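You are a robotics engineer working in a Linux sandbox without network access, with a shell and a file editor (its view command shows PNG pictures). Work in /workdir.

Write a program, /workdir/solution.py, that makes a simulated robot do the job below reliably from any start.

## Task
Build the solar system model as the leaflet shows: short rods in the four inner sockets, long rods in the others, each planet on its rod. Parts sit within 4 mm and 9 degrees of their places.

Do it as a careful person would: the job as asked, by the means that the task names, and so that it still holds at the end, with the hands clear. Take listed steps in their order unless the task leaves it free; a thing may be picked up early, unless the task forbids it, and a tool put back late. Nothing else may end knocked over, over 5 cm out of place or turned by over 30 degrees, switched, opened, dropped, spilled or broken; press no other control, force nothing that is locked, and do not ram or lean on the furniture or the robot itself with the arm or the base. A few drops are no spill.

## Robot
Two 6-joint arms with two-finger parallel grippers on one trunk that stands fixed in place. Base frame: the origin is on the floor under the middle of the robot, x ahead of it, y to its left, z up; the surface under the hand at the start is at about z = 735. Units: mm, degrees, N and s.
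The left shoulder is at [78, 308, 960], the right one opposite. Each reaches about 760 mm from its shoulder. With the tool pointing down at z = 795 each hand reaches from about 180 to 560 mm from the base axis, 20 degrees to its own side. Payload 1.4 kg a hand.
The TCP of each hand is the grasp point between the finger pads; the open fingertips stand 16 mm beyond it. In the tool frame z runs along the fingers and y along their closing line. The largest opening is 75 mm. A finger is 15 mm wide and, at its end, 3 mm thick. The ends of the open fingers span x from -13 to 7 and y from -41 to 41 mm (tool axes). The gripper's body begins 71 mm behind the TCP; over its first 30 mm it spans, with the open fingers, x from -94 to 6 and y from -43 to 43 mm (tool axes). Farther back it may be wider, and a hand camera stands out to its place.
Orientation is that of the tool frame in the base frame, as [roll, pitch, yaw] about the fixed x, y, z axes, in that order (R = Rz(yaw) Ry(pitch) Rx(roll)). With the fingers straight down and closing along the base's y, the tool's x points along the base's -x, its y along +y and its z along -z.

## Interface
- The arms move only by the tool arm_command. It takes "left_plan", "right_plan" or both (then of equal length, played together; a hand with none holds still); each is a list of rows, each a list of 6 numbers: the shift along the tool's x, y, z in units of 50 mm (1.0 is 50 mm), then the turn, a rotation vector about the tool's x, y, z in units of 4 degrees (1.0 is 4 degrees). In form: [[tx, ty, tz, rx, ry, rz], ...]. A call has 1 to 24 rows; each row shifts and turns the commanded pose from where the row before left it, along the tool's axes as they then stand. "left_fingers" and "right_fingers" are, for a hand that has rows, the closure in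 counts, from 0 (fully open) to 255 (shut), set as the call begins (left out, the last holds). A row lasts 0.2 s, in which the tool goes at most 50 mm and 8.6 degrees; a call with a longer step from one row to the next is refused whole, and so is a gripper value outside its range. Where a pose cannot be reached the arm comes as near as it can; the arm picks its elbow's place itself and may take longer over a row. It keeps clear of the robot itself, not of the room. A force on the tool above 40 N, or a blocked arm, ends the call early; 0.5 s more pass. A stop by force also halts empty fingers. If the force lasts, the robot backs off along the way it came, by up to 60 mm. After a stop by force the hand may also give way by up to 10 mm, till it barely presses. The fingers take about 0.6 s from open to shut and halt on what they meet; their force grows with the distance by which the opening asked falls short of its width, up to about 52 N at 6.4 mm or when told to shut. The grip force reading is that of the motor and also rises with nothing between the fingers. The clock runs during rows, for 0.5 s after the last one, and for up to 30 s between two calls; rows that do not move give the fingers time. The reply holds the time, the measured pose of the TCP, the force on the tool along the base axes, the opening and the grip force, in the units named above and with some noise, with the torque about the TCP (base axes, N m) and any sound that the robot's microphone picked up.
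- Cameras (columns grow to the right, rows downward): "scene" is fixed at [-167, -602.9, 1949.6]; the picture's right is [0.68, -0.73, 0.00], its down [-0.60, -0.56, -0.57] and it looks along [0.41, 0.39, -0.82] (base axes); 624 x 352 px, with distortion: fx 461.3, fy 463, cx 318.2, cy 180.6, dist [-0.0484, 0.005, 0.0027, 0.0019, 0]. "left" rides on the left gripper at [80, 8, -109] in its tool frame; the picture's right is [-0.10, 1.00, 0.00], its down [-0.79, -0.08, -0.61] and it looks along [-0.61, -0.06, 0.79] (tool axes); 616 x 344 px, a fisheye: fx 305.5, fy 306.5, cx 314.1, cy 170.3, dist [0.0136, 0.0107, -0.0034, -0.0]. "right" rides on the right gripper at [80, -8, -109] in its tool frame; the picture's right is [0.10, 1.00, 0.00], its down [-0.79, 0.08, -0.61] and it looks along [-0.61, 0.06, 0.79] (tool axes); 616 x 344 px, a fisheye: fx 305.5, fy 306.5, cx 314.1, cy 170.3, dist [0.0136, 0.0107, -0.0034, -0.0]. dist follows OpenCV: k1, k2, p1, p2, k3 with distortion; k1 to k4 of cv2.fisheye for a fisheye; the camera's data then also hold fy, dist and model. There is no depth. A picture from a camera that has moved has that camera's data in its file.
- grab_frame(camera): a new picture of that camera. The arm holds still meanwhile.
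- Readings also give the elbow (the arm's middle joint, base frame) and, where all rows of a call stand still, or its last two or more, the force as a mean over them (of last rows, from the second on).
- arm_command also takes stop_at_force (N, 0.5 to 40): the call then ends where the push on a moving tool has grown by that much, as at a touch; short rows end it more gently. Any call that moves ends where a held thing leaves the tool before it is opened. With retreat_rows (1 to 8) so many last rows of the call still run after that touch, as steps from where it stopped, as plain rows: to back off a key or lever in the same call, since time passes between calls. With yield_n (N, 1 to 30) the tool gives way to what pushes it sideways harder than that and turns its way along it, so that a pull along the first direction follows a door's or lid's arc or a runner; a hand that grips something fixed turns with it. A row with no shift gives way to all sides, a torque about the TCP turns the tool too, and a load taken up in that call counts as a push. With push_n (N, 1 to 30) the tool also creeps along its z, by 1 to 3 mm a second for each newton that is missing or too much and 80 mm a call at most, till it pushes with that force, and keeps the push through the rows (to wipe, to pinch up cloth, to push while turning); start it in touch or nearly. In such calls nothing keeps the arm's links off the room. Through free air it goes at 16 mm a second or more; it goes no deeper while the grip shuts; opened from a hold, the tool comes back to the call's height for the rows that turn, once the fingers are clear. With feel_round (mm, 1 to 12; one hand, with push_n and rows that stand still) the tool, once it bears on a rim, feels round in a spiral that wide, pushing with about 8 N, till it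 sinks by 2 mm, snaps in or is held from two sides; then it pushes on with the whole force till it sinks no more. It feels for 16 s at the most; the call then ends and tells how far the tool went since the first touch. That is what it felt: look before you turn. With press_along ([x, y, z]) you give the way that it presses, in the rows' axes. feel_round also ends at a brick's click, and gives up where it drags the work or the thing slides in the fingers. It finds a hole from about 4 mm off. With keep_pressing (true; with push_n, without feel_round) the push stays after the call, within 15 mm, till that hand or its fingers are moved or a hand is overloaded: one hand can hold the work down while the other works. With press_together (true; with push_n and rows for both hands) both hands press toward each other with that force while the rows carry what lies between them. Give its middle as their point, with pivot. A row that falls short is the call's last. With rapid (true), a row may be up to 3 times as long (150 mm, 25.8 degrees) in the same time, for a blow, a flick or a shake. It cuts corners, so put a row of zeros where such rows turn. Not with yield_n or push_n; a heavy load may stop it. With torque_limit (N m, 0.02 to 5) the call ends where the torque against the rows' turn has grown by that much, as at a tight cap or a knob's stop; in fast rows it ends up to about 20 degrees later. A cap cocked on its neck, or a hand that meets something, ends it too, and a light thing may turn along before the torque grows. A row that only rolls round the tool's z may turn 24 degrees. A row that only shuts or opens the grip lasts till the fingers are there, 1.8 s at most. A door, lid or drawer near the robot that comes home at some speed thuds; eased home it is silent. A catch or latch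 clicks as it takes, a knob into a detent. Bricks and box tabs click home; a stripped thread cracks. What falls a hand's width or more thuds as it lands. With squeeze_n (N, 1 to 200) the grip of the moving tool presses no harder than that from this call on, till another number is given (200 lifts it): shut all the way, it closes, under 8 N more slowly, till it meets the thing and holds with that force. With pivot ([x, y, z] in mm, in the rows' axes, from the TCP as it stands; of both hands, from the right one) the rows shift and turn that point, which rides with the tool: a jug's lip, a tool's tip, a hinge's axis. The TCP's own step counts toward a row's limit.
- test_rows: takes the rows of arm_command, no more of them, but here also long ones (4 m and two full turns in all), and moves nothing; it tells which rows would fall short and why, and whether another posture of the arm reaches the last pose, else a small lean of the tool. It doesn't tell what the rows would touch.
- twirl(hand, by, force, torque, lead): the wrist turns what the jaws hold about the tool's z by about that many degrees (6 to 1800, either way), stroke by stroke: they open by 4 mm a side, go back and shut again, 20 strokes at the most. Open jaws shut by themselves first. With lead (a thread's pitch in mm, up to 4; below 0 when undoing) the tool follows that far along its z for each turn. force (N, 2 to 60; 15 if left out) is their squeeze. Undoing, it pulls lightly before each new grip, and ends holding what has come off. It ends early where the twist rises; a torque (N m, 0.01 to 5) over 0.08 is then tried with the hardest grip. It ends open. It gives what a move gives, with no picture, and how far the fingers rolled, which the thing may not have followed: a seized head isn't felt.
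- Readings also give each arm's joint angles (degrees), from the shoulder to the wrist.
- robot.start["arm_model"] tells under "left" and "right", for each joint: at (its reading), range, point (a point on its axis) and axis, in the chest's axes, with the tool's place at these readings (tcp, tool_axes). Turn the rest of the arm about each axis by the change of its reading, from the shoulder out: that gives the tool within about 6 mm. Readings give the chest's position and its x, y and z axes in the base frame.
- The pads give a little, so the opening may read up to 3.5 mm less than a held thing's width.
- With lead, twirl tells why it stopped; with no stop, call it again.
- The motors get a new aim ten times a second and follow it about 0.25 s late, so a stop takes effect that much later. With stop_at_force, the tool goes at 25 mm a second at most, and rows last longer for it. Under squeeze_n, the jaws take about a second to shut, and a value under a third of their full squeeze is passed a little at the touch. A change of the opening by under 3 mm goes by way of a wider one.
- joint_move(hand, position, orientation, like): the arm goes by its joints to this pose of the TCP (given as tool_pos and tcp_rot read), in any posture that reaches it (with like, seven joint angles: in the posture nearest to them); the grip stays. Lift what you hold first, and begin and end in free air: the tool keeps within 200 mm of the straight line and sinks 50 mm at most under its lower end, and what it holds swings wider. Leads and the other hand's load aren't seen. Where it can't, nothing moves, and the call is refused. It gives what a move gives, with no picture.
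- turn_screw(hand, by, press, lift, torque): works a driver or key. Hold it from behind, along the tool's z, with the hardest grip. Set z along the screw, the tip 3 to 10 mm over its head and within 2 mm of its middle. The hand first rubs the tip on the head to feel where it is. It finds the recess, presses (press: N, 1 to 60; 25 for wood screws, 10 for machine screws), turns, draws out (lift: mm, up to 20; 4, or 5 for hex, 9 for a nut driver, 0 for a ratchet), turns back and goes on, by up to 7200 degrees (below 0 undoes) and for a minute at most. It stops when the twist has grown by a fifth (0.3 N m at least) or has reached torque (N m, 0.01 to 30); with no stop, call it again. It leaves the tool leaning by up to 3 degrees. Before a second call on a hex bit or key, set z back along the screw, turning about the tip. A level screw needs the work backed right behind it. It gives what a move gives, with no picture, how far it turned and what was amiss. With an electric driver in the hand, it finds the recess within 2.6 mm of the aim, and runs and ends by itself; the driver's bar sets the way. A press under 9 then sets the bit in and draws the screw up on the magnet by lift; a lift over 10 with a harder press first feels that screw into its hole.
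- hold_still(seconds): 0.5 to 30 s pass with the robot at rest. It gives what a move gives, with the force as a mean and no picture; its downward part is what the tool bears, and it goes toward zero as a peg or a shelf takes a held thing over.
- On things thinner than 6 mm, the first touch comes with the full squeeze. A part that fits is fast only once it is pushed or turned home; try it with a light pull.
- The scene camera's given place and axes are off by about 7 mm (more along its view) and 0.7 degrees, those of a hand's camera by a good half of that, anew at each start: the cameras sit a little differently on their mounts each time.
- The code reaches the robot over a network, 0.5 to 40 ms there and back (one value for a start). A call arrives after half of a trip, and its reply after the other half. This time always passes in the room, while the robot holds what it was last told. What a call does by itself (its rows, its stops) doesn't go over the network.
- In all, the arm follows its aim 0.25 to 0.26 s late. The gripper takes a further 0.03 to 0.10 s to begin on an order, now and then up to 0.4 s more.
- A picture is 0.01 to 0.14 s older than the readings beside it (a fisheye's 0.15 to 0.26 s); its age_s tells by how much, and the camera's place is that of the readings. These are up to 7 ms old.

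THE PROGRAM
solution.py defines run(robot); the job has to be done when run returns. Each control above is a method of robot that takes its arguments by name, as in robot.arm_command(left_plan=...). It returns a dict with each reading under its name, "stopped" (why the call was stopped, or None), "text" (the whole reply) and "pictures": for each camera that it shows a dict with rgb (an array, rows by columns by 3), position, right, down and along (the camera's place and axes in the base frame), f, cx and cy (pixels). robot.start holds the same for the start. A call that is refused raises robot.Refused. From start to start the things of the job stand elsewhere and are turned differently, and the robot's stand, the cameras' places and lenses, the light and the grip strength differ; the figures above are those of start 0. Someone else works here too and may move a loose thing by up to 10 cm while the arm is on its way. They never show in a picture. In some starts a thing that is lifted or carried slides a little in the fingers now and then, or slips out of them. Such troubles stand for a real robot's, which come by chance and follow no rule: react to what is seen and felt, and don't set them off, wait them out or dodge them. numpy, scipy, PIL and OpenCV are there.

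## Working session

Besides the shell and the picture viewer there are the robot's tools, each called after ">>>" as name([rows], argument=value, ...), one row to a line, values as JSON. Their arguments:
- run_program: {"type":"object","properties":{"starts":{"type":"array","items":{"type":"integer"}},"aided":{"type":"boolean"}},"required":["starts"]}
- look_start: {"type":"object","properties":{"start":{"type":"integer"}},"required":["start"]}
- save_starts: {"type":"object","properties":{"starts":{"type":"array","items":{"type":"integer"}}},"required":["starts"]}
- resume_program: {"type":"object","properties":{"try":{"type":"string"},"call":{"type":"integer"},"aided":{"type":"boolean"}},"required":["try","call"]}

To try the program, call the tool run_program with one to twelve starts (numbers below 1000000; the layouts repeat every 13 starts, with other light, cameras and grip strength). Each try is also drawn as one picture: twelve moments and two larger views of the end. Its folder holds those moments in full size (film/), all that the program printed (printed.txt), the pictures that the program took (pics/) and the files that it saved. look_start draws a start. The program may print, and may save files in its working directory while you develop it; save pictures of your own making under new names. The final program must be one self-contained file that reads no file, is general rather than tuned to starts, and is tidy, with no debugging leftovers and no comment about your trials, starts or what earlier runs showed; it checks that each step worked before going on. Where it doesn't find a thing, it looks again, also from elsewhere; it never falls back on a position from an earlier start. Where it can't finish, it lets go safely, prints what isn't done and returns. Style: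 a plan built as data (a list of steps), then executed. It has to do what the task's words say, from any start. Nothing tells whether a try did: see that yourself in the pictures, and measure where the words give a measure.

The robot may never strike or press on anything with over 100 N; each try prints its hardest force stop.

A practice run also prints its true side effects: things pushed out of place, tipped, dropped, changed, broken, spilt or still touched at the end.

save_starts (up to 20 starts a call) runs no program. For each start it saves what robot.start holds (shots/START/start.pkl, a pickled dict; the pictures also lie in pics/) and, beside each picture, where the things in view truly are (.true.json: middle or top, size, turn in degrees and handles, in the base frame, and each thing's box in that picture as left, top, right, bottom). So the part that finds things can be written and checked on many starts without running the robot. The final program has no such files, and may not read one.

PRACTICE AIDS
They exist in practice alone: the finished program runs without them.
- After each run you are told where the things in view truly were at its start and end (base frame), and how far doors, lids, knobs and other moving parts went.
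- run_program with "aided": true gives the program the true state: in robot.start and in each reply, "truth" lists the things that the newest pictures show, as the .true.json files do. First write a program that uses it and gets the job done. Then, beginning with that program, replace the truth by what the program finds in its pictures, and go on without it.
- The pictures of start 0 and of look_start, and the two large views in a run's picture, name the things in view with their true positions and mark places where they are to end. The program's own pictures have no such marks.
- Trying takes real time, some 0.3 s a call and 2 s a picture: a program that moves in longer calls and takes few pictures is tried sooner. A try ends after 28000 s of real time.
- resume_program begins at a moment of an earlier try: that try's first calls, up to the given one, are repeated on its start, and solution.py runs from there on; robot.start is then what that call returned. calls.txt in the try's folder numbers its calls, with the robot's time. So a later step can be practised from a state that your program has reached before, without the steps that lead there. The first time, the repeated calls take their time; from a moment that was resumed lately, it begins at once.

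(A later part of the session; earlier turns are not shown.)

```bash
cd /workdir; cat src/c_kinematics.py src/d_estimate.py src/e_hand_shape.py
```

```text
# ---------------------------------------------------------------- the arms' kinematics

JOINTS = [0, 1, 3, 4, 5, 6]


def spin(axis, radians):
    """Rotation matrices about one axis, for an array of angles."""
    K = np.cross(np.eye(3), axis)
    a = np.asarray(radians)[..., None, None]
    return np.eye(3) + np.sin(a) * K + (1 - np.cos(a)) * (K @ K)


def wrap(radians):
    return (radians + np.pi) % (2 * np.pi) - np.pi


class Chain:
    """One arm as its motors report it: a turntable, three joints in a plane, a side joint and a roll."""

    def __init__(self, model, chest):
        self.at = np.radians(np.array(model["at"], float)[JOINTS])
        self.limits = np.radians(np.array(model["range"], float)[JOINTS])
        self.points = np.array(model["point"], float)[JOINTS] + chest
        self.axes = unit(np.array(model["axis"], float)[JOINTS])
        u, _, vt = np.linalg.svd(np.array(model["tool_axes"], float).T)
        self.rest = frame(u @ vt, np.array(model["tcp"], float) + chest)
        self.foot = self.points[0]
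        self.ahead = unit(np.cross(self.axes[1], UP))
        self.wrist = self.points[5] + self.axes[5] * ((self.points[4] - self.points[5]) @ self.axes[5])
        self.wrist_in_tool = carry(inv(self.rest), self.wrist)
        upper, lower = (self._flat(self.points[i + 1] - self.points[i]) for i in (1, 2))
        straight = self.at[2] + np.angle(lower / upper)
        self.limits[2, 0] = max(self.limits[2, 0], straight + math.radians(8))

    def forward(self, q):
        """The tool's pose, and the matrix that turns joint steps into a nudge of the tool."""
        T, points, axes = np.eye(4), [], []
        for point, axis, change in zip(self.points, self.axes, q - self.at):
            points.append(carry(T, point))
            axes.append(T[:3, :3] @ axis)
            R = rot(axis * change)
            T = T @ frame(R, point - R @ point)
        T = T @ self.rest
        return T, np.hstack([np.cross(axes, T[:3, 3] - np.array(points)), axes]).T

    def _flat(self, v):
        return v @ self.ahead + 1j * v[..., 2]

    def inverse(self, R, p):
        """Joint angles for arrays of tool poses; a pose out of reach gets a straight elbow."""
        wrist = p + R @ self.wrist_in_tool - self.foot
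        heading = wrap(np.arctan2(wrist[:, 1], wrist[:, 0]) - math.atan2(self.ahead[1], self.ahead[0]))
        back = spin(UP, -heading)
        R, wrist = back @ R, np.einsum("nij,nj->ni", back, wrist)
        shoulder, elbow, knuckle, rest_wrist = (self._flat(v - self.foot) for v in (*self.points[1:4], self.wrist))
        last = self._flat(R[:, :, 2])
        last = last / np.maximum(np.abs(last), 1e-9) * abs(rest_wrist - knuckle)
        reach = self._flat(wrist) - last - shoulder
        upper, lower = elbow - shoulder, knuckle - elbow
        cosine = (abs(upper) ** 2 + np.abs(reach) ** 2 - abs(lower) ** 2) / (2 * abs(upper) * np.abs(reach))
        first = reach / np.abs(reach) * abs(upper) * np.exp(1j * np.arccos(np.clip(cosine, -1, 1)))
        a, b, c = (-np.angle(now / then) for now, then in
                   ((first, upper), (reach - first, lower), (last, rest_wrist - knuckle)))
        local = spin(self.axes[1], -c) @ R
        side, z0 = self.axes[4], self.rest[:3, 2]
        lean = np.arctan2(np.cross(z0, local[:, :, 2]) @ side, local[:, :, 2] @ z0)
        x = np.einsum("nij,nj->ni", spin(side, -lean), local[:, :, 0])
        roll = np.arctan2(np.cross(self.rest[:3, 0], x) @ self.axes[5], x @ self.rest[:3, 0])
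        q = self.at + np.stack([heading * self.axes[0][2], a, b - a, c - b, lean, roll], 1)
        middle = self.limits.mean(1)
        return middle + wrap(q - middle)

    def room(self, q):
        """How far, in degrees, these joint angles stay from the nearest end."""
        return np.degrees(np.minimum(q - self.limits[:, 0], self.limits[:, 1] - q).min(-1))

    def solve(self, T):
        """Exact joint angles for one tool pose."""
        q = self.inverse(T[None, :3, :3], T[None, :3, 3])[0]
        for _ in range(2):
            now, J = self.forward(q)
            q = q + np.clip(np.linalg.lstsq(J, gap(T, now), rcond=1e-7)[0], -0.01, 0.01)
        return q

    def forearm(self, q):
        """Points along the forearm, for an array of joint angles."""
        change = q - self.at
        shoulder, elbow, knuckle = (self._flat(point - self.foot) for point in self.points[1:4])
        upper = shoulder + (elbow - shoulder) * np.exp(-1j * change[:, 1:2])
        flat = upper + (knuckle - elbow) * np.exp(-1j * (change[:, 1:2] + change[:, 2:3])) * np.linspace(0.3, 1, 5)
        ahead = spin(self.axes[0], change[:, 0]) @ self.ahead
        return self.foot + flat.real[..., None] * ahead[:, None] + flat.imag[..., None] * UP

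    def loads(self, q):
        """The weight's torque on the three joints of the arm's plane, roughly, in N m."""
        change = np.cumsum((q - self.at)[..., 1:4], axis=-1)
        ends = (self.points[2], self.points[3], self.rest[:3, 3] - 100 * self.rest[:3, 2])
        links = np.array([self._flat(b - a) for a, b in zip(self.points[1:4], ends)])
        moments = (links * np.exp(-1j * change)).real * [0.030, 0.018, 0.011]
        return np.cumsum(moments[..., ::-1], axis=-1)[..., ::-1]


# ---------------------------------------------------------------- where the hands and the fixtures truly are

TABLE = 735.0
HANDS = ("left", "right")
DEGREE = math.pi / 180


class Estimate:
    """A Kalman filter over the arms' errors and the places of the flat things that stand on the table.

    An arm has joint offsets, a shift, sag under weight, a small error of its camera's mount and a
    passing error (backlash) that fades as it moves. A fixture has x, y and its turn.
    """

    OFFSET, SHIFT, SAG, MOUNT, PASSING = slice(0, 6), slice(6, 9), slice(9, 12), slice(12, 18), slice(18, 24)
    PASSING_SPREAD = np.array([0.8] * 3 + [0.15 * DEGREE] * 3)
    ARM_SPREAD = np.concatenate([np.array([1.0, 2.5, 1.5, 3.5, 2.0, 2.5]) * DEGREE, [60.0] * 3,
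                                 np.array([0.1, 0.3, 0.6]) * DEGREE, [0.4] * 3, [0.2 * DEGREE] * 3, PASSING_SPREAD])
    EDGE_FLOOR = np.diag([0.15] * 3 + [0.06 * DEGREE] * 3) ** 2

    def __init__(self, chains):
        self.chains = chains
        self.index = {hand: np.arange(24) + 24 * i for i, hand in enumerate(HANDS)}
        self.x = np.zeros(48)
        self.P = np.diag(np.tile(self.ARM_SPREAD, 2) ** 2)
        self.mount = {}
        self.last_q = {}
        for hand, y in zip(HANDS, (150, -150)):
            self.pin(hand, frame(aimed(0, 0), [370, y, 850]), 5.0)

    def pin(self, hand, read, mm):
        """Enters that, whatever the joints' errors, the fingertips lie about this near to their reading here."""
        H = np.zeros((3, len(self.x)))
        H[:, self.index[hand]] = self.true_tool(hand, read)[1][:3]
        self.P = self.P - self.P @ H.T @ np.linalg.solve(H @ self.P @ H.T + mm * mm * np.eye(3), H @ self.P)

    def knows(self, name):
        return name in self.index

    def put(self, name, pose, mm=40.0, degrees=10.0):
        """Enters a fixture anew, forgetting where it was."""
        if name not in self.index:
            self.index[name] = np.arange(3) + len(self.x)
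            self.x, self.P = np.pad(self.x, (0, 3)), np.pad(self.P, (0, 3))
        i = self.index[name]
        self.x[i] = pose[0, 3], pose[1, 3], math.atan2(pose[1, 0], pose[0, 0])
        self.P[i, :] = self.P[:, i] = 0
        self.loosen(name, mm, degrees)

    def loosen(self, name, mm, degrees):
        i = self.index[name]
        self.P[i, i] += np.array([mm, mm, degrees * DEGREE]) ** 2

    def fixture(self, name, x=None):
        px, py, yaw = (self.x if x is None else x)[self.index[name]]
        return frame(rot(UP * yaw), [px, py, TABLE])

    def joint_errors(self, hand, q, x=None):
        e = (self.x if x is None else x)[self.index[hand]]
        errors = np.zeros(np.shape(q)) + e[self.OFFSET]
        errors[..., 1:4] += e[self.SAG] * self.chains[hand].loads(q)
        return errors

    def shift(self, hand):
        return self.x[self.index[hand]][self.SHIFT]

    def true_tool(self, hand, read, x=None):
        """The true pose of the tool for a read one, and its slopes along the arm's errors."""
        chain, e = self.chains[hand], (self.x if x is None else x)[self.index[hand]]
        q = chain.solve(read)
        T, J = chain.forward(q + self.joint_errors(hand, q, x))
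        T = shifted(T @ inv(chain.forward(q)[0]) @ read, e[self.SHIFT])
        own = np.kron(np.eye(2), T[:3, :3])
        T = nudged(T, own @ e[self.MOUNT] + e[self.PASSING])
        return T, np.hstack([J, np.eye(6, 3), J[:, 1:4] * chain.loads(q), own, np.eye(6)])

    def reading_for(self, hand, T):
        """The pose that the motors read when the tool is truly at T."""
        chain = self.chains[hand]
        q = chain.solve(shifted(T, -self.shift(hand)))
        read = chain.forward(q - self.joint_errors(hand, q))[0]
        for _ in range(3):
            read = nudged(read, gap(T, self.true_tool(hand, read)[0]))
        return read

    def moved(self, hand, read):
        """Lets the passing error fade by how far the arm went since its last picture."""
        q = self.chains[hand].solve(read)
        way = np.degrees(np.abs(q - self.last_q.get(hand, q)).max())
        self.last_q[hand] = q
        keep = math.exp(-way / 25) * (1 - 0.15 * min(way / 0.5, 1))
        i = self.index[hand][self.PASSING]
        self.x[i] *= keep
        self.P[i, :] *= keep
        self.P[:, i] *= keep
        self.P[i, i] += (1 - keep * keep) * self.PASSING_SPREAD ** 2

    def expected(self, hand, read, name, x=None):
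        """A fixture's pose in the hand camera's axes, and its slopes along the state."""
        T, J = self.true_tool(hand, read, x)
        eye, thing = inv(T @ self.mount[hand]), self.fixture(name, x)
        lever = np.eye(6)
        lever[:3, 3:] = np.cross(np.eye(3), T[:3, 3] - thing[:3, 3])
        H = np.zeros((6, len(self.x)))
        H[:, self.index[hand]] = -lever @ J
        H[:, self.index[name]] = np.eye(6)[:, [0, 1, 5]]
        return eye @ thing, np.kron(np.eye(2), eye[:3, :3]) @ H

    def update(self, hand, read, name, fit):
        soften = np.linalg.inv(np.eye(6) + fit.information @ self.EDGE_FLOOR)
        information, pull = soften @ fit.information, soften @ fit.pull
        x = self.x
        for _ in range(3):
            pose, H = self.expected(hand, read, name, x)
            gain = self.P @ H.T @ np.linalg.inv(np.eye(6) + information @ H @ self.P @ H.T)
            x = self.x + gain @ (pull + information @ (gap(fit.pose, pose) + H @ (x - self.x)))
        self.x = x
        self.P = self.P - gain @ information @ H @ self.P
        self.P = 0.5 * (self.P + self.P.T)


# ---------------------------------------------------------------- the shape of a hand

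OPEN = 75.0
FINGER_BACK = np.array([[-6.15, -0.43, 11.5], [-42.2, 1.7, -28.5]])
FINGER_FRONT = np.array([[6.9, 2.8, 14.3], [7.15, 7.5, -12.9], [7.25, 25.0, -55.2]])
FINGER_SECTIONS = ((16, -3, 3), (4, -13, 4.5), (-13, -28, 7.5), (-34, -47, 16.5), (-55, -66, 25), (-71, -80, 25))


def finger_outline(width):
    def edge(a, b, outward, count, part):
        return segment(a + 0.06 * (b - a), b + 0.06 * (a - b), outward, count, part)

    edges = []
    for part, side in enumerate((1, -1)):
        back, front = ((corners + [0, width / 2, 0]) * [1, side, 1] for corners in (FINGER_BACK, FINGER_FRONT))
        edges += [edge(*back, [0, -side, 0], 24, part), edge(*front[:2], [0, side, 0], 12, part),
                  edge(*front[1:], [0, side, 0], 20, part),
                  segment(front[0] - [0, 2.0 * side, 0], front[0] - [0, 0.75 * side, 0], UP, 3, part)]
    return joined(edges)


def hand_mask(picture, mount, width, margin=3):
    """An image that is 1 where the hand's own fingers and body hide the room."""
    blocks = []
    for side in (1, -1):
        rings = [np.array([[x, side * (width / 2 + y), z] for x, y in ((back, 0), (7.3, 0), (7.3, thick))])
                 for z, back, thick in FINGER_SECTIONS]
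        blocks += [np.vstack(pair) for pair in zip(rings, rings[1:])]
    for y in (-45, -15, 15):
        blocks.append(np.array([[x, y + dy, z] for x, z in ((9, -62), (9, -110), (-20, -62)) for dy in (0, 30)]))
    mask = np.zeros(picture.rgb.shape[:2], np.uint8)
    for corners in blocks:
        points = (corners[:, None] + corners[None]).reshape(-1, 3) / 2
        cv2.fillConvexPoly(mask, cv2.convexHull(np.int32(np.round(picture.pixels(carry(inv(mount), points))))), 1)
    grown = cv2.getStructuringElement(cv2.MORPH_ELLIPSE, (2 * margin + 1, 2 * margin + 1))
    return cv2.dilate(mask, grown).astype(np.float32)


def hand_balls(width):
    """Balls (x, y, z, radius, in the tool's axes) that together cover a hand with this opening."""
    balls = []
    depths, backs, thicks = np.array(FINGER_SECTIONS, float)[::-1].T
    for z in (14, 9, 3, -4, -12, -21, -31, -43, -58):
        back, radius = np.interp(z, depths, backs), np.interp(z, depths, thicks) / 2 + 0.5
        count = int((7 - back) / max(1.6 * radius, 5.0)) + 1
        for x in np.linspace(back + 0.8 * radius, 7 - 0.8 * radius, max(count, 2)):
            balls += [(x, side * (width / 2 + radius - 0.5), z, radius) for side in (1, -1)]
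    balls += [(x, side * (width / 2 + 12), -58, 13) for x in (-68, -83) for side in (1, -1)]
    balls += [(x, y, -86, 18) for x in np.linspace(-79, -9, 4) for y in np.linspace(-30, 30, 3)]
    balls += [(-44, 0, z, 40) for z in (-130, -170, -210, -250)] + [(-95, 0, -200, 42)]
    balls += [(x, 0, -120, 14) for x in (5, 25, 45, 65)] + [(88, y, -119, 18) for y in (-8, 8)]
    return np.array(balls, float)
```

```bash
cd /workdir; cat src/f_things.py src/g_world.py
```

```text
# ---------------------------------------------------------------- the things of the job

WOOD = np.array([170.0, 150.0, 120.0])
SOCKETS = {"Mercury": (-11.84, 54.88), "Venus": (-43.03, -50.43), "Earth": (-73.77, 19.18), "Mars": (28.68, -81.60),
           "Jupiter": (66.16, 71.67), "Saturn": (101.64, -38.40), "Uranus": (-75.00, 91.65),
           "Neptune": (-38.46, -121.57)}


def at(xy, z):
    return np.array([xy[0], xy[1], z], float)


def ramp(value, zero, one):
    return np.clip((value - zero) / (one - zero), 0, 1)


def corner_distance(a, b):
    """The distance from a corner's region, given the distances from its two sides."""
    return np.where((a > 0) & (b > 0), np.hypot(a, b), np.maximum(a, b))


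class View(Picture):
    """A picture of a hand's camera, balanced so that the table has its usual colour."""

    def __init__(self, data, hand):
        super().__init__(data)
        self.hand, self.width = hand.name, hand.width
        self.read = self.given @ inv(hand.given_mount)
        self.raw = self.rgb
        self.prepare(hand.balance, hand.estimate.mount[hand.name])

    def prepare(self, balance, mount):
        self.rgb = (self.raw * balance).astype(np.float32)
        smooth = cv2.GaussianBlur(self.rgb, (0, 0), 0.7)
        self.warmth, self.green = np.moveaxis(chroma(smooth), -1, 0).copy()
        self.light = np.log((smooth.mean(2) + 6) / np.float32(WOOD.mean() + 6))
        self.blocked = hand_mask(self, mount, self.width)
        self._grain = None

    def grain(self):
        """The direction across the edges at each pixel, as a vector of the doubled angle; 0 where there are none."""
        if self._grain is None:
            logs = np.log(self.rgb + 12)
            logs = cv2.GaussianBlur(3 * logs - 2 * logs.mean(2, keepdims=True), (0, 0), 0.9)
            gx, gy = (cv2.Sobel(logs, -1, *order) / 8 for order in ((1, 0), (0, 1)))
            xx, yy, xy = (cv2.GaussianBlur(m.mean(2), (0, 0), 1.2) for m in (gx * gx, gy * gy, gx * gy))
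            self._grain = np.dstack([xx - yy, 2 * xy]) / (xx + yy + np.float32(0.012) ** 2)[..., None]
        return self._grain

    def cool(self):
        return -self.warmth / 0.4

    def navy(self):
        return ramp(self.warmth, -0.15, -0.4) * ramp(self.light, -0.3, -0.6)

    def slate(self):
        return ramp(self.warmth, 0.1, -0.1) * ramp(self.warmth, -0.65, -0.45) * ramp(self.green, -0.08, -0.02)

    def orange(self):
        return ramp(self.warmth, 0.8, 1.3)

    def white(self):
        return ramp(self.warmth, 0.3, 0.18) * ramp(self.light, -0.3, -0.05)


class Base:
    """The disc with the sun and the eight sockets."""

    name, yaws = "base", [0]
    RADIUS, TOP, SOCKET_TOP, SOCKET_RADIUS = 140.0, 17.3, 33.6, 7.25
    SUN, SUN_RADIUS = np.array([0.0, 0.0, 30.0]), 32.0
    likeness = staticmethod(View.cool)

    def patches(self):
        """Points where a colour is expected (weight over 0) or not expected, for the first search."""
        def ring(*radii):
            return np.vstack([circle(np.zeros(3), UP, radius, 24).points for radius in radii])
        return [(View.navy, self.TOP, ring(65, 95, 120), 0.45), (View.navy, self.TOP, ring(165), -0.3),
                (View.orange, 35, ring(8, 18), 0.25)]

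    def outline(self, eye, sockets=True):
        sun = ball_outline(eye, self.SUN, self.SUN_RADIUS, 60, 9).flipped()
        edges = [circle(UP * self.TOP, UP, self.RADIUS, 200, 8), sun[sun.points[:, 2] > self.TOP]]
        for i, xy in enumerate(SOCKETS.values() if sockets else ()):
            post = post_outline(eye, at(xy, self.TOP), at(xy, self.SOCKET_TOP), self.SOCKET_RADIUS, 24, 5, i)
            edges += [edge.flipped() for edge in post]
        return joined(edges)

    def solids(self):
        return [(self.SUN, self.SUN, self.SUN_RADIUS - 0.5)] + [
            (at(xy, self.TOP), at(xy, self.SOCKET_TOP - 5), self.SOCKET_RADIUS - 0.5) for xy in SOCKETS.values()]

    def gaps(self, p):
        """How far points lie beside it and above it."""
        return np.hypot(p[..., 0], p[..., 1]) - self.RADIUS, p[..., 2] - self.TOP


class Board:
    """A flat board with eight wooden posts on it."""

    TOP, yaws = 8.0, range(-90, 90, 4)
    likeness = staticmethod(View.cool)

    def __init__(self, name, half, places, posts):
        self.name, self.half, self.posts = name, np.array(half), posts
        self.places = list(itertools.product(*places))

    def patches(self):
        def border(by):
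            x, y = self.half + by
            return np.array([(a * x, b * y, 0) for a in np.linspace(-1, 1, 11) for b in np.linspace(-1, 1, 5)
                             if abs(a) == 1 or abs(b) == 1])
        return [(View.slate, self.TOP, np.vstack([border(-8), border(-45)]), 0.55),
                (View.slate, self.TOP, border(12), -0.45)]

    def outline(self, eye):
        edges = []
        for k, way in enumerate(np.array([[1.0, 0, 0], [-1, 0, 0], [0, 1, 0], [0, -1, 0]])):
            out, length = self.half[k // 2], self.half[1 - k // 2]
            middle, along = way * out + UP * (0 if eye @ way > out else self.TOP), np.cross(UP, way) * (length - 2)
            edges.append(segment(middle - along, middle + along, way, int(length / 5), 8 + k))
        low, high, radius = self.posts[0]
        for i, xy in enumerate(self.places):
            post = post_outline(eye, at(xy, low), at(xy, high), radius, 20, int((high - low) / 4), i)
            edges += [edge.flipped() for edge in post[:3 if len(self.posts) == 1 else 2]]
        return joined(edges)

    def solids(self):
        return [(at(xy, low), at(xy, high - 0.6 * radius), radius - 0.5)
                for xy in self.places for low, high, radius in self.posts]

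    def gaps(self, p):
        return (np.abs(p[..., :2]) - self.half).max(-1), p[..., 2] - self.TOP


class Leaflet:
    """The leaning board with the leaflet; its origin is the middle of its lower edge."""

    name, yaws = "leaflet", range(-48, 49, 4)
    TOP = math.nan
    HALF, FOOT, RISE = 211.5, np.array([0.0, 0.0, 3.0]), np.array([149.5, 0.0, 262.0])

    @staticmethod
    def likeness(view):
        return (view.light - 1.5 * view.warmth) / 0.3

    def patches(self):
        def row(share, ys):
            return np.array([self.FOOT + share * self.RISE + [0, y, 0] for y in ys])
        lower = np.linspace(-200, 200, 21)
        patches = [(View.white, 12, row(0.035, lower), 0.25), (View.white, 0, row(-0.08, lower), -0.25)]
        for share in (0.1, 0.25, 0.45, 0.7):
            z = self.FOOT[2] + share * self.RISE[2]
            patches += [(View.white, z, row(share, [-203, -140, -70, 0, 70, 140, 203]), 0.0625),
                        (View.white, z, row(share, [-235, -223, 223, 235]), -0.0625)]
        return patches

    def outline(self, eye):
        a, b = self.FOOT + [0, self.HALF, 0], self.FOOT - [0, self.HALF, 0]
        return joined([segment(a, b, -self.RISE, 50, 0), segment(a + self.RISE, b + self.RISE, self.RISE, 40, 1),
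                       segment(a, a + self.RISE, [0, 1, 0], 40, 2), segment(b, b + self.RISE, [0, -1, 0], 40, 3)])

    def solids(self):
        return []

    def gaps(self, p):
        before = (p - self.FOOT) @ unit(np.cross(self.RISE, [0, 1, 0]))
        return corner_distance(np.abs(p[..., 1]) - self.HALF, before), p[..., 2] - self.FOOT[2] - self.RISE[2]


BASE, LEAFLET = Base(), Leaflet()
RACK = Board("rack", (119.6, 54.4), ((-90, -30, 30, 90), (-30, 30)), [(8, 24, 7.4)])
TRAY = Board("tray", (149.2, 79.4), ((-114, -38, 38, 114), (-43, 43)), [(8, 16, 7.14), (16, 24, 3.9)])
FIXTURES = (BASE, RACK, TRAY, LEAFLET)


# ---------------------------------------------------------------- what is known of the table

class World:
    """The fixtures (in the estimate) and the loose parts, and how pictures update them."""

    def __init__(self, estimate):
        self.estimate = estimate
        self.parts, self.hands = [], {}

    def axes(self, name):
        """The pose of something that can bear a part: a hand, a fixture or the table."""
        if name in self.hands:
            return self.hands[name].pose
        return np.eye(4) if name == "table" else self.estimate.fixture(name)

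    def fixtures(self):
        return [(f, self.estimate.fixture(f.name)) for f in FIXTURES if self.estimate.knows(f.name)]

    def solids(self, without=()):
        """Everything that stands up from the table, as capsules."""
        solids = [(carry(T, a), carry(T, b), radius) for f, T in self.fixtures() for a, b, radius in f.solids()]
        for part in self.parts:
            if part not in without:
                solids += part.solids(self)
        return solids

    def place(self, view):
        view.pose = self.estimate.true_tool(view.hand, view.read)[0] @ self.estimate.mount[view.hand]
        return view

    def search(self, views, fixture, cell=5.0):
        """The likeliest place of a fixture on the table by its colours, and how well they match (1 at best)."""
        xs, ys = np.arange(0, 1050, cell), np.arange(-750, 750, cell)
        grid = np.stack(np.meshgrid(xs, ys, indexing="ij"), -1)
        layers = []
        for colour, z, points, weight in fixture.patches():
            total, count = np.zeros((2, len(xs), len(ys)), np.float32)
            for view in views:
                pixels = self.place(view).project(np.dstack([grid, np.full(grid.shape[:2], TABLE + z)]))
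                seen = view.inside(pixels, 1) & (view.sample(pixels, view.blocked) < 0.5)
                total += seen * (2 * view.sample(pixels, colour(view)) - 1)
                count += seen
            layers.append((np.pad(total / np.maximum(count, 1), 60) * (weight / len(points)), points))
        best = (-1.0, None)
        for yaw in fixture.yaws:
            score = np.zeros(grid.shape[:2], np.float32)
            for layer, points in layers:
                for i, j in np.round((points @ turn(UP, yaw).T)[:, :2] / cell).astype(int) + 60:
                    score += layer[i:i + len(xs), j:j + len(ys)]
            i, j = np.unravel_index(np.argmax(score), score.shape)
            if score[i, j] > best[0]:
                best = (float(score[i, j]), frame(turn(UP, yaw), [xs[i], ys[j], TABLE]))
        return best

    def fit(self, view, fixture, guess, spread, reaches, **shape):
        """Fits a fixture's outline, as far as nothing hides it, to a picture."""
        to_own = inv(self.estimate.fixture(fixture.name))
        solids = [(carry(to_own, a), carry(to_own, b), radius) for a, b, radius in self.solids()]

        def outline_of(eye):
            outline = fixture.outline(eye, **shape)
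            return outline[~hidden(eye, outline.points, solids)]

        return fit_pose(view, guess, spread, outline_of, reaches, fixture.likeness(view), view.blocked)

    def turn_base(self, view, pose):
        """Turns the base about its middle till its sockets lie on the brass spots of the picture."""
        turns = [frame(turn(UP, yaw), np.zeros(3)) for yaw in np.arange(0, 360, 1.5)]
        spots = np.vstack([circle(at(xy, 28), UP, 4, 6).points for xy in SOCKETS.values()])
        pixels = view.pixels(np.array([carry(pose @ T, spots) for T in turns]))
        brass = view.sample(pixels, ramp(view.warmth, 0.0, 0.5)) * view.inside(pixels) * (
            view.sample(pixels, view.blocked) < 0.5)
        return pose @ turns[np.argmax(brass.sum(1))]

    def track(self, view, fixture, anew=False):
        """Corrects the estimate by a fixture's edges in a picture. Returns the fit, or None if it is poor."""
        self.estimate.moved(view.hand, view.read)
        guess, H = self.estimate.expected(view.hand, view.read, fixture.name)
        spread = 2 * H @ self.estimate.P @ H.T + np.diag([1.0] * 3 + [0.3 * DEGREE] * 3) ** 2
        points = fixture.outline(inv(guess)[:3, 3]).points[::10]
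        points = carry(guess, points)[view.inside(view.pixels(carry(guess, points)))]
        if not len(points):
            return None
        moves = np.concatenate([np.tile(np.eye(3), (len(points), 1, 1)),
                                np.cross(np.eye(3), (points - guess[:3, 3])[:, None]).transpose(0, 2, 1)], 2)
        doubt = np.sqrt(np.einsum("nij,jk,nik->n", moves, spread, moves)) / np.linalg.norm(points, axis=1)
        widest = np.clip(1.5 * view.focal[0] * np.median(doubt), 6, 24)
        reaches = [reach for reach in (24, 16, 12, 8, 6, 4, 3, 2) if reach <= widest]
        if anew and fixture is BASE:
            guess = self.turn_base(view, self.fit(view, BASE, guess, spread, reaches, sockets=False).pose)
            reaches = (6, 4, 3, 2)
        fit = self.fit(view, fixture, guess, spread, reaches)
        if fit.hits < 40 or fit.share < 0.55:
            return None
        if anew:
            self.estimate.put(fixture.name, self.place(view).pose @ fit.pose)
        self.estimate.update(view.hand, view.read, fixture.name, fit)
        self.place(view)
        return fit
```

```bash
cd /workdir; cat src/h_hand.py src/i_parts.py src/j_finding.py
```

```text
# ---------------------------------------------------------------- moving one hand

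class Trouble(Exception):
    """A step did not go as planned."""


class Stopped(Trouble):
    """The robot ended a move early."""


class Hand:
    """Drives one arm. Its joints trail their command by a play, which every move takes up beforehand."""

    PLAY = np.radians([0.25, 0.70, 0.43, 0.36, 0.41, 0.35])
    ROW_MM, ROW_DEGREES, ROWS, SETTLE = 40.0, 7.0, 24, 2

    def __init__(self, robot, name, estimate):
        self.robot, self.name, self.estimate = robot, name, estimate
        self.chain = estimate.chains[name]
        self.side = 1 if name == "left" else -1
        self.load, self.busy = None, True
        self.take(robot.start)
        self.command = self.q.copy()
        self.given_mount = inv(self.read) @ Picture(robot.start["pictures"][name]).given
        self.balance = np.ones(3)
        estimate.mount[name] = self.given_mount

    def calibrate(self, views):
        """Learns from these views how the camera sits beside the fingers and what colour cast it has."""
        spread = np.diag([3.5, 2.5, 5.0] + [0.3 * DEGREE] * 3) ** 2
        nominal = inv(self.given_mount)
        prior, pose = np.linalg.inv(spread), nominal
        for reaches in ((20, 14, 10, 8, 6, 4, 3, 2), (4, 3, 2)):
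            information, pull = prior, np.zeros(6)
            for view in views:
                dark = -np.log(cv2.GaussianBlur(view.raw, (0, 0), 0.7).max(2) + 10) / 0.6
                fit = fit_pose(view, pose, spread, lambda eye: finger_outline(view.width), reaches, dark)
                if fit.share > 0.6:
                    information = information + fit.information
                    pull = pull + fit.pull + fit.information @ gap(fit.pose, nominal)
            pose = nudged(nominal, np.linalg.solve(information, pull))
        self.estimate.mount[self.name] = inv(pose)
        table = np.mgrid[300:700:8.0, -600:350:8.0, TABLE:TABLE + 1].reshape(3, -1).T
        colours = np.vstack([view.sample(pixels[view.inside(pixels)], view.raw) for view in views
                             for pixels in [view.project(table)] if view.inside(pixels).any()])
        self.balance = WOOD / np.median(colours[colours.sum(1) > np.median(colours.sum(1))], 0)
        for view in views:
            view.prepare(self.balance, inv(pose))

    def look(self):
        view = View(self.robot.grab_frame(camera=self.name)["pictures"][self.name], self)
        self.read, self.q = view.read, self.chain.solve(view.read)
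        return view

    def take(self, reply):
        self.reply = reply
        self.read = frame(from_euler(reply[self.name + "_tcp_rot"]), reply[self.name + "_tool_pos"])
        self.q = self.chain.solve(self.read)
        self.width = reply[self.name + "_gripper_width"]
        self.force = np.array(reply[self.name + "_force"], float)

    @property
    def pose(self):
        """Where the tool truly is."""
        return self.estimate.true_tool(self.name, self.read)[0]

    def joints_for(self, pose):
        return self.chain.solve(self.estimate.reading_for(self.name, pose))

    def rows(self, commands):
        """The rows that lead the command through these joint angles."""
        rows, last = [], self.chain.forward(self.command)[0]
        for q in commands:
            pose = self.chain.forward(q)[0]
            step = gap(pose, last)
            count = int(max(norm(step[:3]) / 49, norm(step[3:]) / DEGREE / 8.4)) + 1
            for _ in range(count):
                R = last[:3, :3].T
                rows.append(np.concatenate([R @ step[:3] / 50, R @ step[3:] / DEGREE / 4]) / count)
                last = nudged(last, step / count)
        return [[float(value) for value in row] for row in rows]

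    def send(self, commands, fingers=None, **options):
        """Plays joint commands as they are."""
        rows = self.rows(commands)
        if fingers is not None:
            options[self.name + "_fingers"] = int(round(np.clip(255 * (1 - fingers / OPEN), 0, 255)))
        for first in range(0, len(rows), self.ROWS):
            self.take(self.robot.arm_command(**{self.name + "_plan": rows[first:first + self.ROWS]}, **options))
            if self.reply["stopped"]:
                self.command = self.q.copy()
                raise Stopped(self.reply["stopped"])
        self.command = np.array(commands[-1])

    def follow(self, path, trust, **options):
        """Leads the joints along a path. That share of the miss at its end is put down to the command."""
        lag, anchor, commands = np.clip(self.command - self.q, -self.PLAY, self.PLAY), self.q.copy(), []
        for q in path:
            share = np.clip(np.abs(q - anchor) / (0.08 * DEGREE), 0, 1) ** 2
            lag = lag + share * (np.sign(q - anchor) * self.PLAY - lag)
            anchor = np.where(share >= 1, q, anchor)
            commands.append(q + lag)
        self.send(commands + commands[-1:] * self.SETTLE, **options)
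        miss = gap(self.read, self.chain.forward(path[-1])[0])
        self.command += (1.0 if trust and norm(miss[:3]) > 5 else trust) * (self.q - path[-1])

    def glide(self, corners, pace=1.0, trust=0.6, **options):
        """Goes through these joint angles, starting and ending each call gently."""
        corners = np.array([self.q, *corners])
        steps = [gap(self.chain.forward(b)[0], self.chain.forward(a)[0]) for a, b in zip(corners, corners[1:])]
        lengths = [max(norm(s[:3]) / self.ROW_MM, norm(s[3:]) / DEGREE / self.ROW_DEGREES,
                       np.abs(d).max() / DEGREE / 9, 1e-6) for s, d in zip(steps, np.diff(corners, axis=0))]
        along = np.concatenate([[0], np.cumsum(lengths)]) / pace
        calls = int(along[-1] / (self.ROWS - self.SETTLE - 4)) + 1
        rows = np.arange(int(along[-1] / calls) + 4)
        speeds = np.minimum(np.minimum(rows + 0.5, rows[::-1] + 0.4) / 2, 1)
        for call in range(calls):
            marks = (call + np.cumsum(speeds) / speeds.sum()) * along[-1] / calls
            self.follow(np.stack([np.interp(marks, along, column) for column in corners.T], 1), trust, **options)

    def line(self, pose, pace=0.25, **options):
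        """Takes the tool straight to a pose."""
        start = self.pose
        way = gap(pose, start)
        count = int(max(norm(way[:3]) / 15, norm(way[3:]) / DEGREE / 5)) + 1
        self.glide([self.joints_for(nudged(start, way * (i + 1) / count)) for i in range(count)], pace, **options)

    def stroke(self, pose, trust):
        """Comes down to a pose with a run-up for every joint, so that each arrives from the same side."""
        end, top = self.joints_for(pose), self.joints_for(shifted(pose, UP * 9))
        way = np.where(np.abs(end - top) > 0.03 * DEGREE, np.sign(end - top), 1) * 0.7 * DEGREE
        self.follow([self.joints_for(shifted(self.pose, UP * 9))] + [top - way * k for k in (1, 1, 0.6, 0.25, 0)]
                    + [top + (end - top) * k for k in (0.3, 0.6, 0.85, 1)], trust)

    def lower(self, mm):
        """Goes on down after a stroke. Returns how far the tool went."""
        start = self.pose
        way = self.joints_for(shifted(start, -UP * mm)) - self.joints_for(start)
        shares = np.linspace(0, 1, int(mm / 2.5) + 2)[1:]
        self.send([self.command + way * share for share in [*shares, *[1] * self.SETTLE]])
        return start[2, 3] - self.pose[2, 3]

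    def grip(self, width):
        """Moves the fingers with the arm at ease."""
        self.send([self.q] * 3, fingers=width)


# ---------------------------------------------------------------- the loose parts

class Part:
    """A rod or a planet. Its middle and its upward axis are kept in the axes of what bears it."""

    def __init__(self, name):
        self.name, self.bearer = name, None
        self.fitted = False

    def put(self, world, bearer, middle, axis, fitted=False):
        """fitted says that it sits in a holder or socket, or on a peg or rod."""
        T = inv(world.axes(bearer))
        self.bearer, self.middle, self.axis, self.fitted = bearer, carry(T, middle), T[:3, :3] @ unit(axis), fitted

    def where(self, world):
        T = world.axes(self.bearer)
        return carry(T, self.middle), T[:3, :3] @ self.axis

    def solids(self, world):
        return self.capsules(*self.where(world)) if self.bearer else []

    def balls(self):
        """Balls that cover the part, in the axes of what bears it."""
        return np.array([[*point, radius] for a, b, radius in self.capsules(self.middle, self.axis)
                         for point in np.linspace(a, b, int(norm(b - a) / 10) + 1)])


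class Rod(Part):
    """A steel rod; drop is its foot's distance from its middle, and depth how far the foot goes into a socket."""

    radius, width, level_grip, depth = 4.0, 8.0, True, 15.6
    CONTACT, GRIP = np.array([-1.0, 0.0, 6.0]), 18.0

    def __init__(self, name, length):
        super().__init__(name)
        self.length, self.drop = length, length / 2

    def capsules(self, middle, axis):
        return [(middle - axis * (self.drop - 2), middle + axis * (self.drop - 2), self.radius)]

    def held_middle(self, axis):
        """Where its middle lies in the tool's axes when it is held with this axis."""
        return self.CONTACT - axis * (self.drop - self.GRIP)

    def outline(self, eye):
        edges = post_outline(eye, -UP * self.drop, UP * self.drop, self.radius, 20, int(self.length / 2))
        return joined([Outline(e.points, e.tangents, e.outward, part) for part, e in enumerate(edges)])


class Planet(Part):
    """A ball with a flat, in which the hole for the rod is; drop is the flat's distance from the middle.

    Each of its colours is the middle and the spread of warmth, green and light.
    """

    FLAT, HOLE, depth = 7.0, 4.5, 11.0

    def __init__(self, name, radius, *colours, ring=0.0):
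        super().__init__(name)
        self.radius, self.colours, self.ring = radius, colours, ring
        self.drop = math.sqrt(radius ** 2 - self.FLAT ** 2)
        self.width, self.level_grip = 2 * max(radius, ring), ring > 0

    def capsules(self, middle, axis):
        rim = circle(middle, axis, self.ring - 2, 12).points if self.ring else np.zeros((0, 3))
        return [(middle, middle, self.radius)] + [(a, b, 2.5) for a, b in zip(rim, np.roll(rim, 1, 0))]

    def held_middle(self, axis):
        depth = max(19.5 - self.drop, 2.0)
        return np.array([0.4 * depth - 2.5, 0.0, depth])

    def likeness(self, view):
        channels = (view.warmth, view.green, view.light)
        far = np.min([sum(((c - m) / s) ** 2 for c, m, s in zip(channels, *colour)) for colour in self.colours], 0)
        return np.float32(1 / (1 + (far / 6) ** 2))

    def outline(self, eye):
        ball = ball_outline(eye, np.zeros(3), self.radius, 72)
        ball = ball[ball.points[:, 2] > -self.drop]
        if not self.ring:
            return ball
        rim = joined(post_outline(eye, -UP * 1.25, UP * 1.25, self.ring, 100, 0, 1))
        share = eye[2] / (eye[2] - ball.points[:, 2:])
        behind = (share[:, 0] < 1) & (np.linalg.norm(eye + share * (ball.points - eye), axis=1) < self.ring + 2)
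        return joined([ball[~behind], rim[~hidden(eye, rim.points, [(np.zeros(3), np.zeros(3), self.radius + 1)])]])


def kit():
    rods = [Rod("short rod", 60.0) for _ in range(4)] + [Rod("long rod", 95.0) for _ in range(4)]
    planets = [Planet("Mercury", 12.0, ((0.14, 0.01, -0.40), (0.09, 0.025, 0.35))),
               Planet("Venus", 15.5, ((0.31, 0.072, 0.10), (0.06, 0.018, 0.30))),
               Planet("Earth", 16.0, ((-0.80, 0.09, -0.55), (0.28, 0.07, 0.45)),
                      ((-0.05, 0.50, -0.65), (0.17, 0.20, 0.45))),
               Planet("Mars", 13.5, ((1.20, -0.28, -0.62), (0.35, 0.10, 0.45))),
               Planet("Jupiter", 25.0, ((0.86, 0.065, -0.20), (0.28, 0.05, 0.35))),
               Planet("Saturn", 20.0, ((0.95, 0.30, -0.15), (0.20, 0.07, 0.40)), ring=29.0),
               Planet("Uranus", 18.5, ((-0.61, 0.38, -0.27), (0.15, 0.06, 0.40))),
               Planet("Neptune", 17.5, ((-0.95, -0.31, -0.65), (0.22, 0.06, 0.45)))]
    return rods, {planet.name: planet for planet in planets}


# ---------------------------------------------------------------- finding the loose parts in pictures

def floor_under(world, points):
    """The height of what a part would lie on at these places; not a number where none can lie."""
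    points = points * [1, 1, 0] + UP * TABLE
    floor = np.full(len(points), TABLE)
    for fixture, T in world.fixtures():
        own = carry(inv(T), points)
        floor[fixture.gaps(own)[0] < 0] += fixture.TOP
        for xy in TRAY.places if fixture is TRAY else ():
            floor[np.linalg.norm(own - at(xy, 0), axis=1) < 9] = TABLE + TRAY.posts[0][1]
    return floor


def in_sight(view, points, solids, margin=8):
    pixels = view.project(points)
    seen = view.inside(pixels, margin) & (view.sample(pixels, view.blocked) < 0.5)
    seen[seen] = ~hidden(view.pose[:3, 3], points[seen], solids)
    return seen


def doubled(directions):
    x, y = np.moveaxis(unit(directions), -1, 0)
    return np.stack([x * x - y * y, 2 * x * y], -1)


def ball_scores(view, planet, middles):
    """How much each of these places looks like the planet: its colours within a round edge (1 at best)."""
    like, pixels, scores = planet.likeness(view), view.project(middles), np.zeros(len(middles))
    i = np.flatnonzero(view.sample(pixels, cv2.blur(like, (13, 13))) > 0.1)
    sight = unit(middles[i] - view.pose[:3, 3])
    u = unit(np.cross(sight, view.pose[:3, 1]))
    U, V = (view.project(middles[i] + planet.radius * w) - pixels[i] for w in (u, np.cross(sight, u)))
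    a = np.arange(20)[:, None] * (np.pi / 10)
    spokes, pixels = np.cos(a) * U[:, None] + np.sin(a) * V[:, None], pixels[i, None]
    core, limb, around = (view.sample(pixels + k * spokes, like).mean(1) for k in (0.4, 0.75, 1.3))
    edge = np.mean([np.sum(view.sample(pixels + k * spokes, view.grain()) * doubled(spokes), -1).mean(1)
                    for k in (0.88, 1.05)], 0)
    scores[i] = (core + limb) / 2 * np.maximum(edge, 0) * (1 + 0.5 * (limb - around))
    return scores


def slide(view, pose, outline, mm):
    """The pose, shifted across the line of sight by up to mm, at which the outline lies best on edges."""
    points = carry(pose, outline.points)
    pixels = view.project(points)
    normals = -doubled(view.project(points + outline.tangents @ pose[:3, :3].T) - pixels)
    ways = np.array(across(pose[:3, 3] - view.pose[:3, 3]))
    slopes = np.array([view.project(points + way) - pixels for way in ways])
    steps = np.mgrid[-1:1:21j, -1:1:21j].reshape(2, -1).T * mm
    moved = pixels + np.einsum("si,ink->snk", steps, slopes)
    seen = view.inside(moved, 2) & (view.sample(moved, view.blocked) < 0.5)
    match = np.sum(np.sum(view.sample(moved, view.grain()) * normals, -1) * seen, 1) / (seen.sum(1) + 5)
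    return shifted(pose, steps[np.argmax(match - 0.04 * np.sum(steps ** 2, 1) / mm ** 2)] @ ways)


def fit_part(world, view, part, pose, mm, degrees, outline=None):
    """Fits a part's outline to a picture. The poses, the fit's too, are in the room's axes."""
    solids = [(carry(inv(pose), a), carry(inv(pose), b), radius) for a, b, radius in world.solids([part])]

    def outline_of(eye):
        edges = (outline or part.outline)(eye)
        return edges[~hidden(eye, edges.points, solids)]

    guess = slide(view, pose, outline_of(carry(inv(pose), view.pose[:3, 3])), 2 * np.max(mm))
    R = np.kron(np.eye(2), view.pose[:3, :3])
    spread = np.diag(np.concatenate([np.broadcast_to(mm, 3), np.full(3, degrees * DEGREE)]) ** 2)
    reaches = (6, 4, 3, 2) if degrees > 10 else (3, 2, 2)
    fit = fit_pose(view, inv(view.pose) @ guess, R.T @ spread @ R, outline_of, reaches, None, view.blocked)
    return Fit(view.pose @ fit.pose, fit.seen, fit.parts, R @ fit.information @ R.T, R @ fit.pull)


def agreed(fits, pose, mm, degrees, slack):
    """The pose on which a guess and fits agree; slack is how far the fits' cameras may be off, in mm."""
    information = np.diag(np.concatenate([np.broadcast_to(mm, 3), np.full(3, degrees * DEGREE)]) ** -2.0)
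    pull = np.zeros(6)
    for fit in fits:
        soften = np.linalg.inv(np.eye(6) + fit.information * np.repeat([slack, slack * 0.3 * DEGREE], 3) ** 2)
        information = information + soften @ fit.information
        pull += soften @ (fit.pull + fit.information @ gap(fit.pose, pose))
    return nudged(pose, np.linalg.solve(information, pull))


def measure_planet(world, views, planet, middle, axis=UP):
    """A planet's pose near this place by its edges, and how sure it is that the planet is there (1 at best)."""
    solids, pose = world.solids([planet]), frame(basis(axis), middle)
    views = [view for view in views if in_sight(view, middle[None], solids)[0]]
    degrees, fits, scores = (25.0 if planet.ring else 0.1), [], []
    for view in views:
        tilts = [np.eye(3)] + [turn(unit(way), 38) for way in circle(np.zeros(3), UP, 1, 8).points if planet.ring]
        fit = max((fit_part(world, view, planet, frame(R @ pose[:3, :3], middle), (4, 4, 3), degrees)
                   for R in tilts), key=lambda fit: fit.share)
        scores.append(ball_scores(view, planet, fit.pose[None, :3, 3])[0] * min(fit.share / 0.7, 1))
        if scores[-1] > 0.2:
            fits.append(fit)
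    if planet.ring and fits:
        pose[:3, :3] = max(fits, key=lambda fit: fit.hits).pose[:3, :3]
        fits = [fit for fit in fits if angle(fit.pose[:3, 2], pose[:3, 2]) < 15]
        for fit in fits:
            fit.pose[:3, :3] = swing(pose[:3, 2], fit.pose[:3, 2]) @ pose[:3, :3]
    return agreed(fits, pose, (6, 6, 1.5), degrees, 1.0), sum(scores) / (len(scores) + 0.3)


def search_planet(world, views, planet, cell=4.0):
    """The likeliest pose of a loose planet in these views, and how sure it is."""
    grid = np.mgrid[160:860:cell, -720:620:cell, 0:1].transpose(1, 2, 3, 0)[:, :, 0]
    middles = grid.reshape(-1, 3) + UP * (floor_under(world, grid.reshape(-1, 3)) + planet.drop)[:, None]
    solids = world.solids([planet])
    free = np.isfinite(middles[:, 2])
    for a, b, radius in solids:
        free &= (radius < 10) | (np.linalg.norm(middles - a, axis=1) > 0.8 * (radius + planet.radius))
    total, count = np.zeros((2, *grid.shape[:2]))
    for view in views:
        seen, scores = free.copy(), np.zeros(len(middles))
        seen[free] = in_sight(view, middles[free], [solid for solid in solids if solid[2] > 10])
        scores[seen] = ball_scores(view, planet, middles[seen])
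        scores = scores.reshape(total.shape)
        total += ndimage.maximum_filter(scores, 3) + 0.3 * scores
        count += seen.reshape(total.shape)
    scores, found = total.ravel() / (count.ravel() + 0.5) * free, []
    while len(found) < 5 and scores.max() > 0.6 * max([0.2] + [sure for _, sure in found]):
        middle = middles[np.argmax(scores)]
        found.append(measure_planet(world, views, planet, middle))
        scores[~(np.linalg.norm(middles - middle, axis=1) > 20)] = 0
    return max(found, key=lambda option: option[1], default=(None, 0.0))
```

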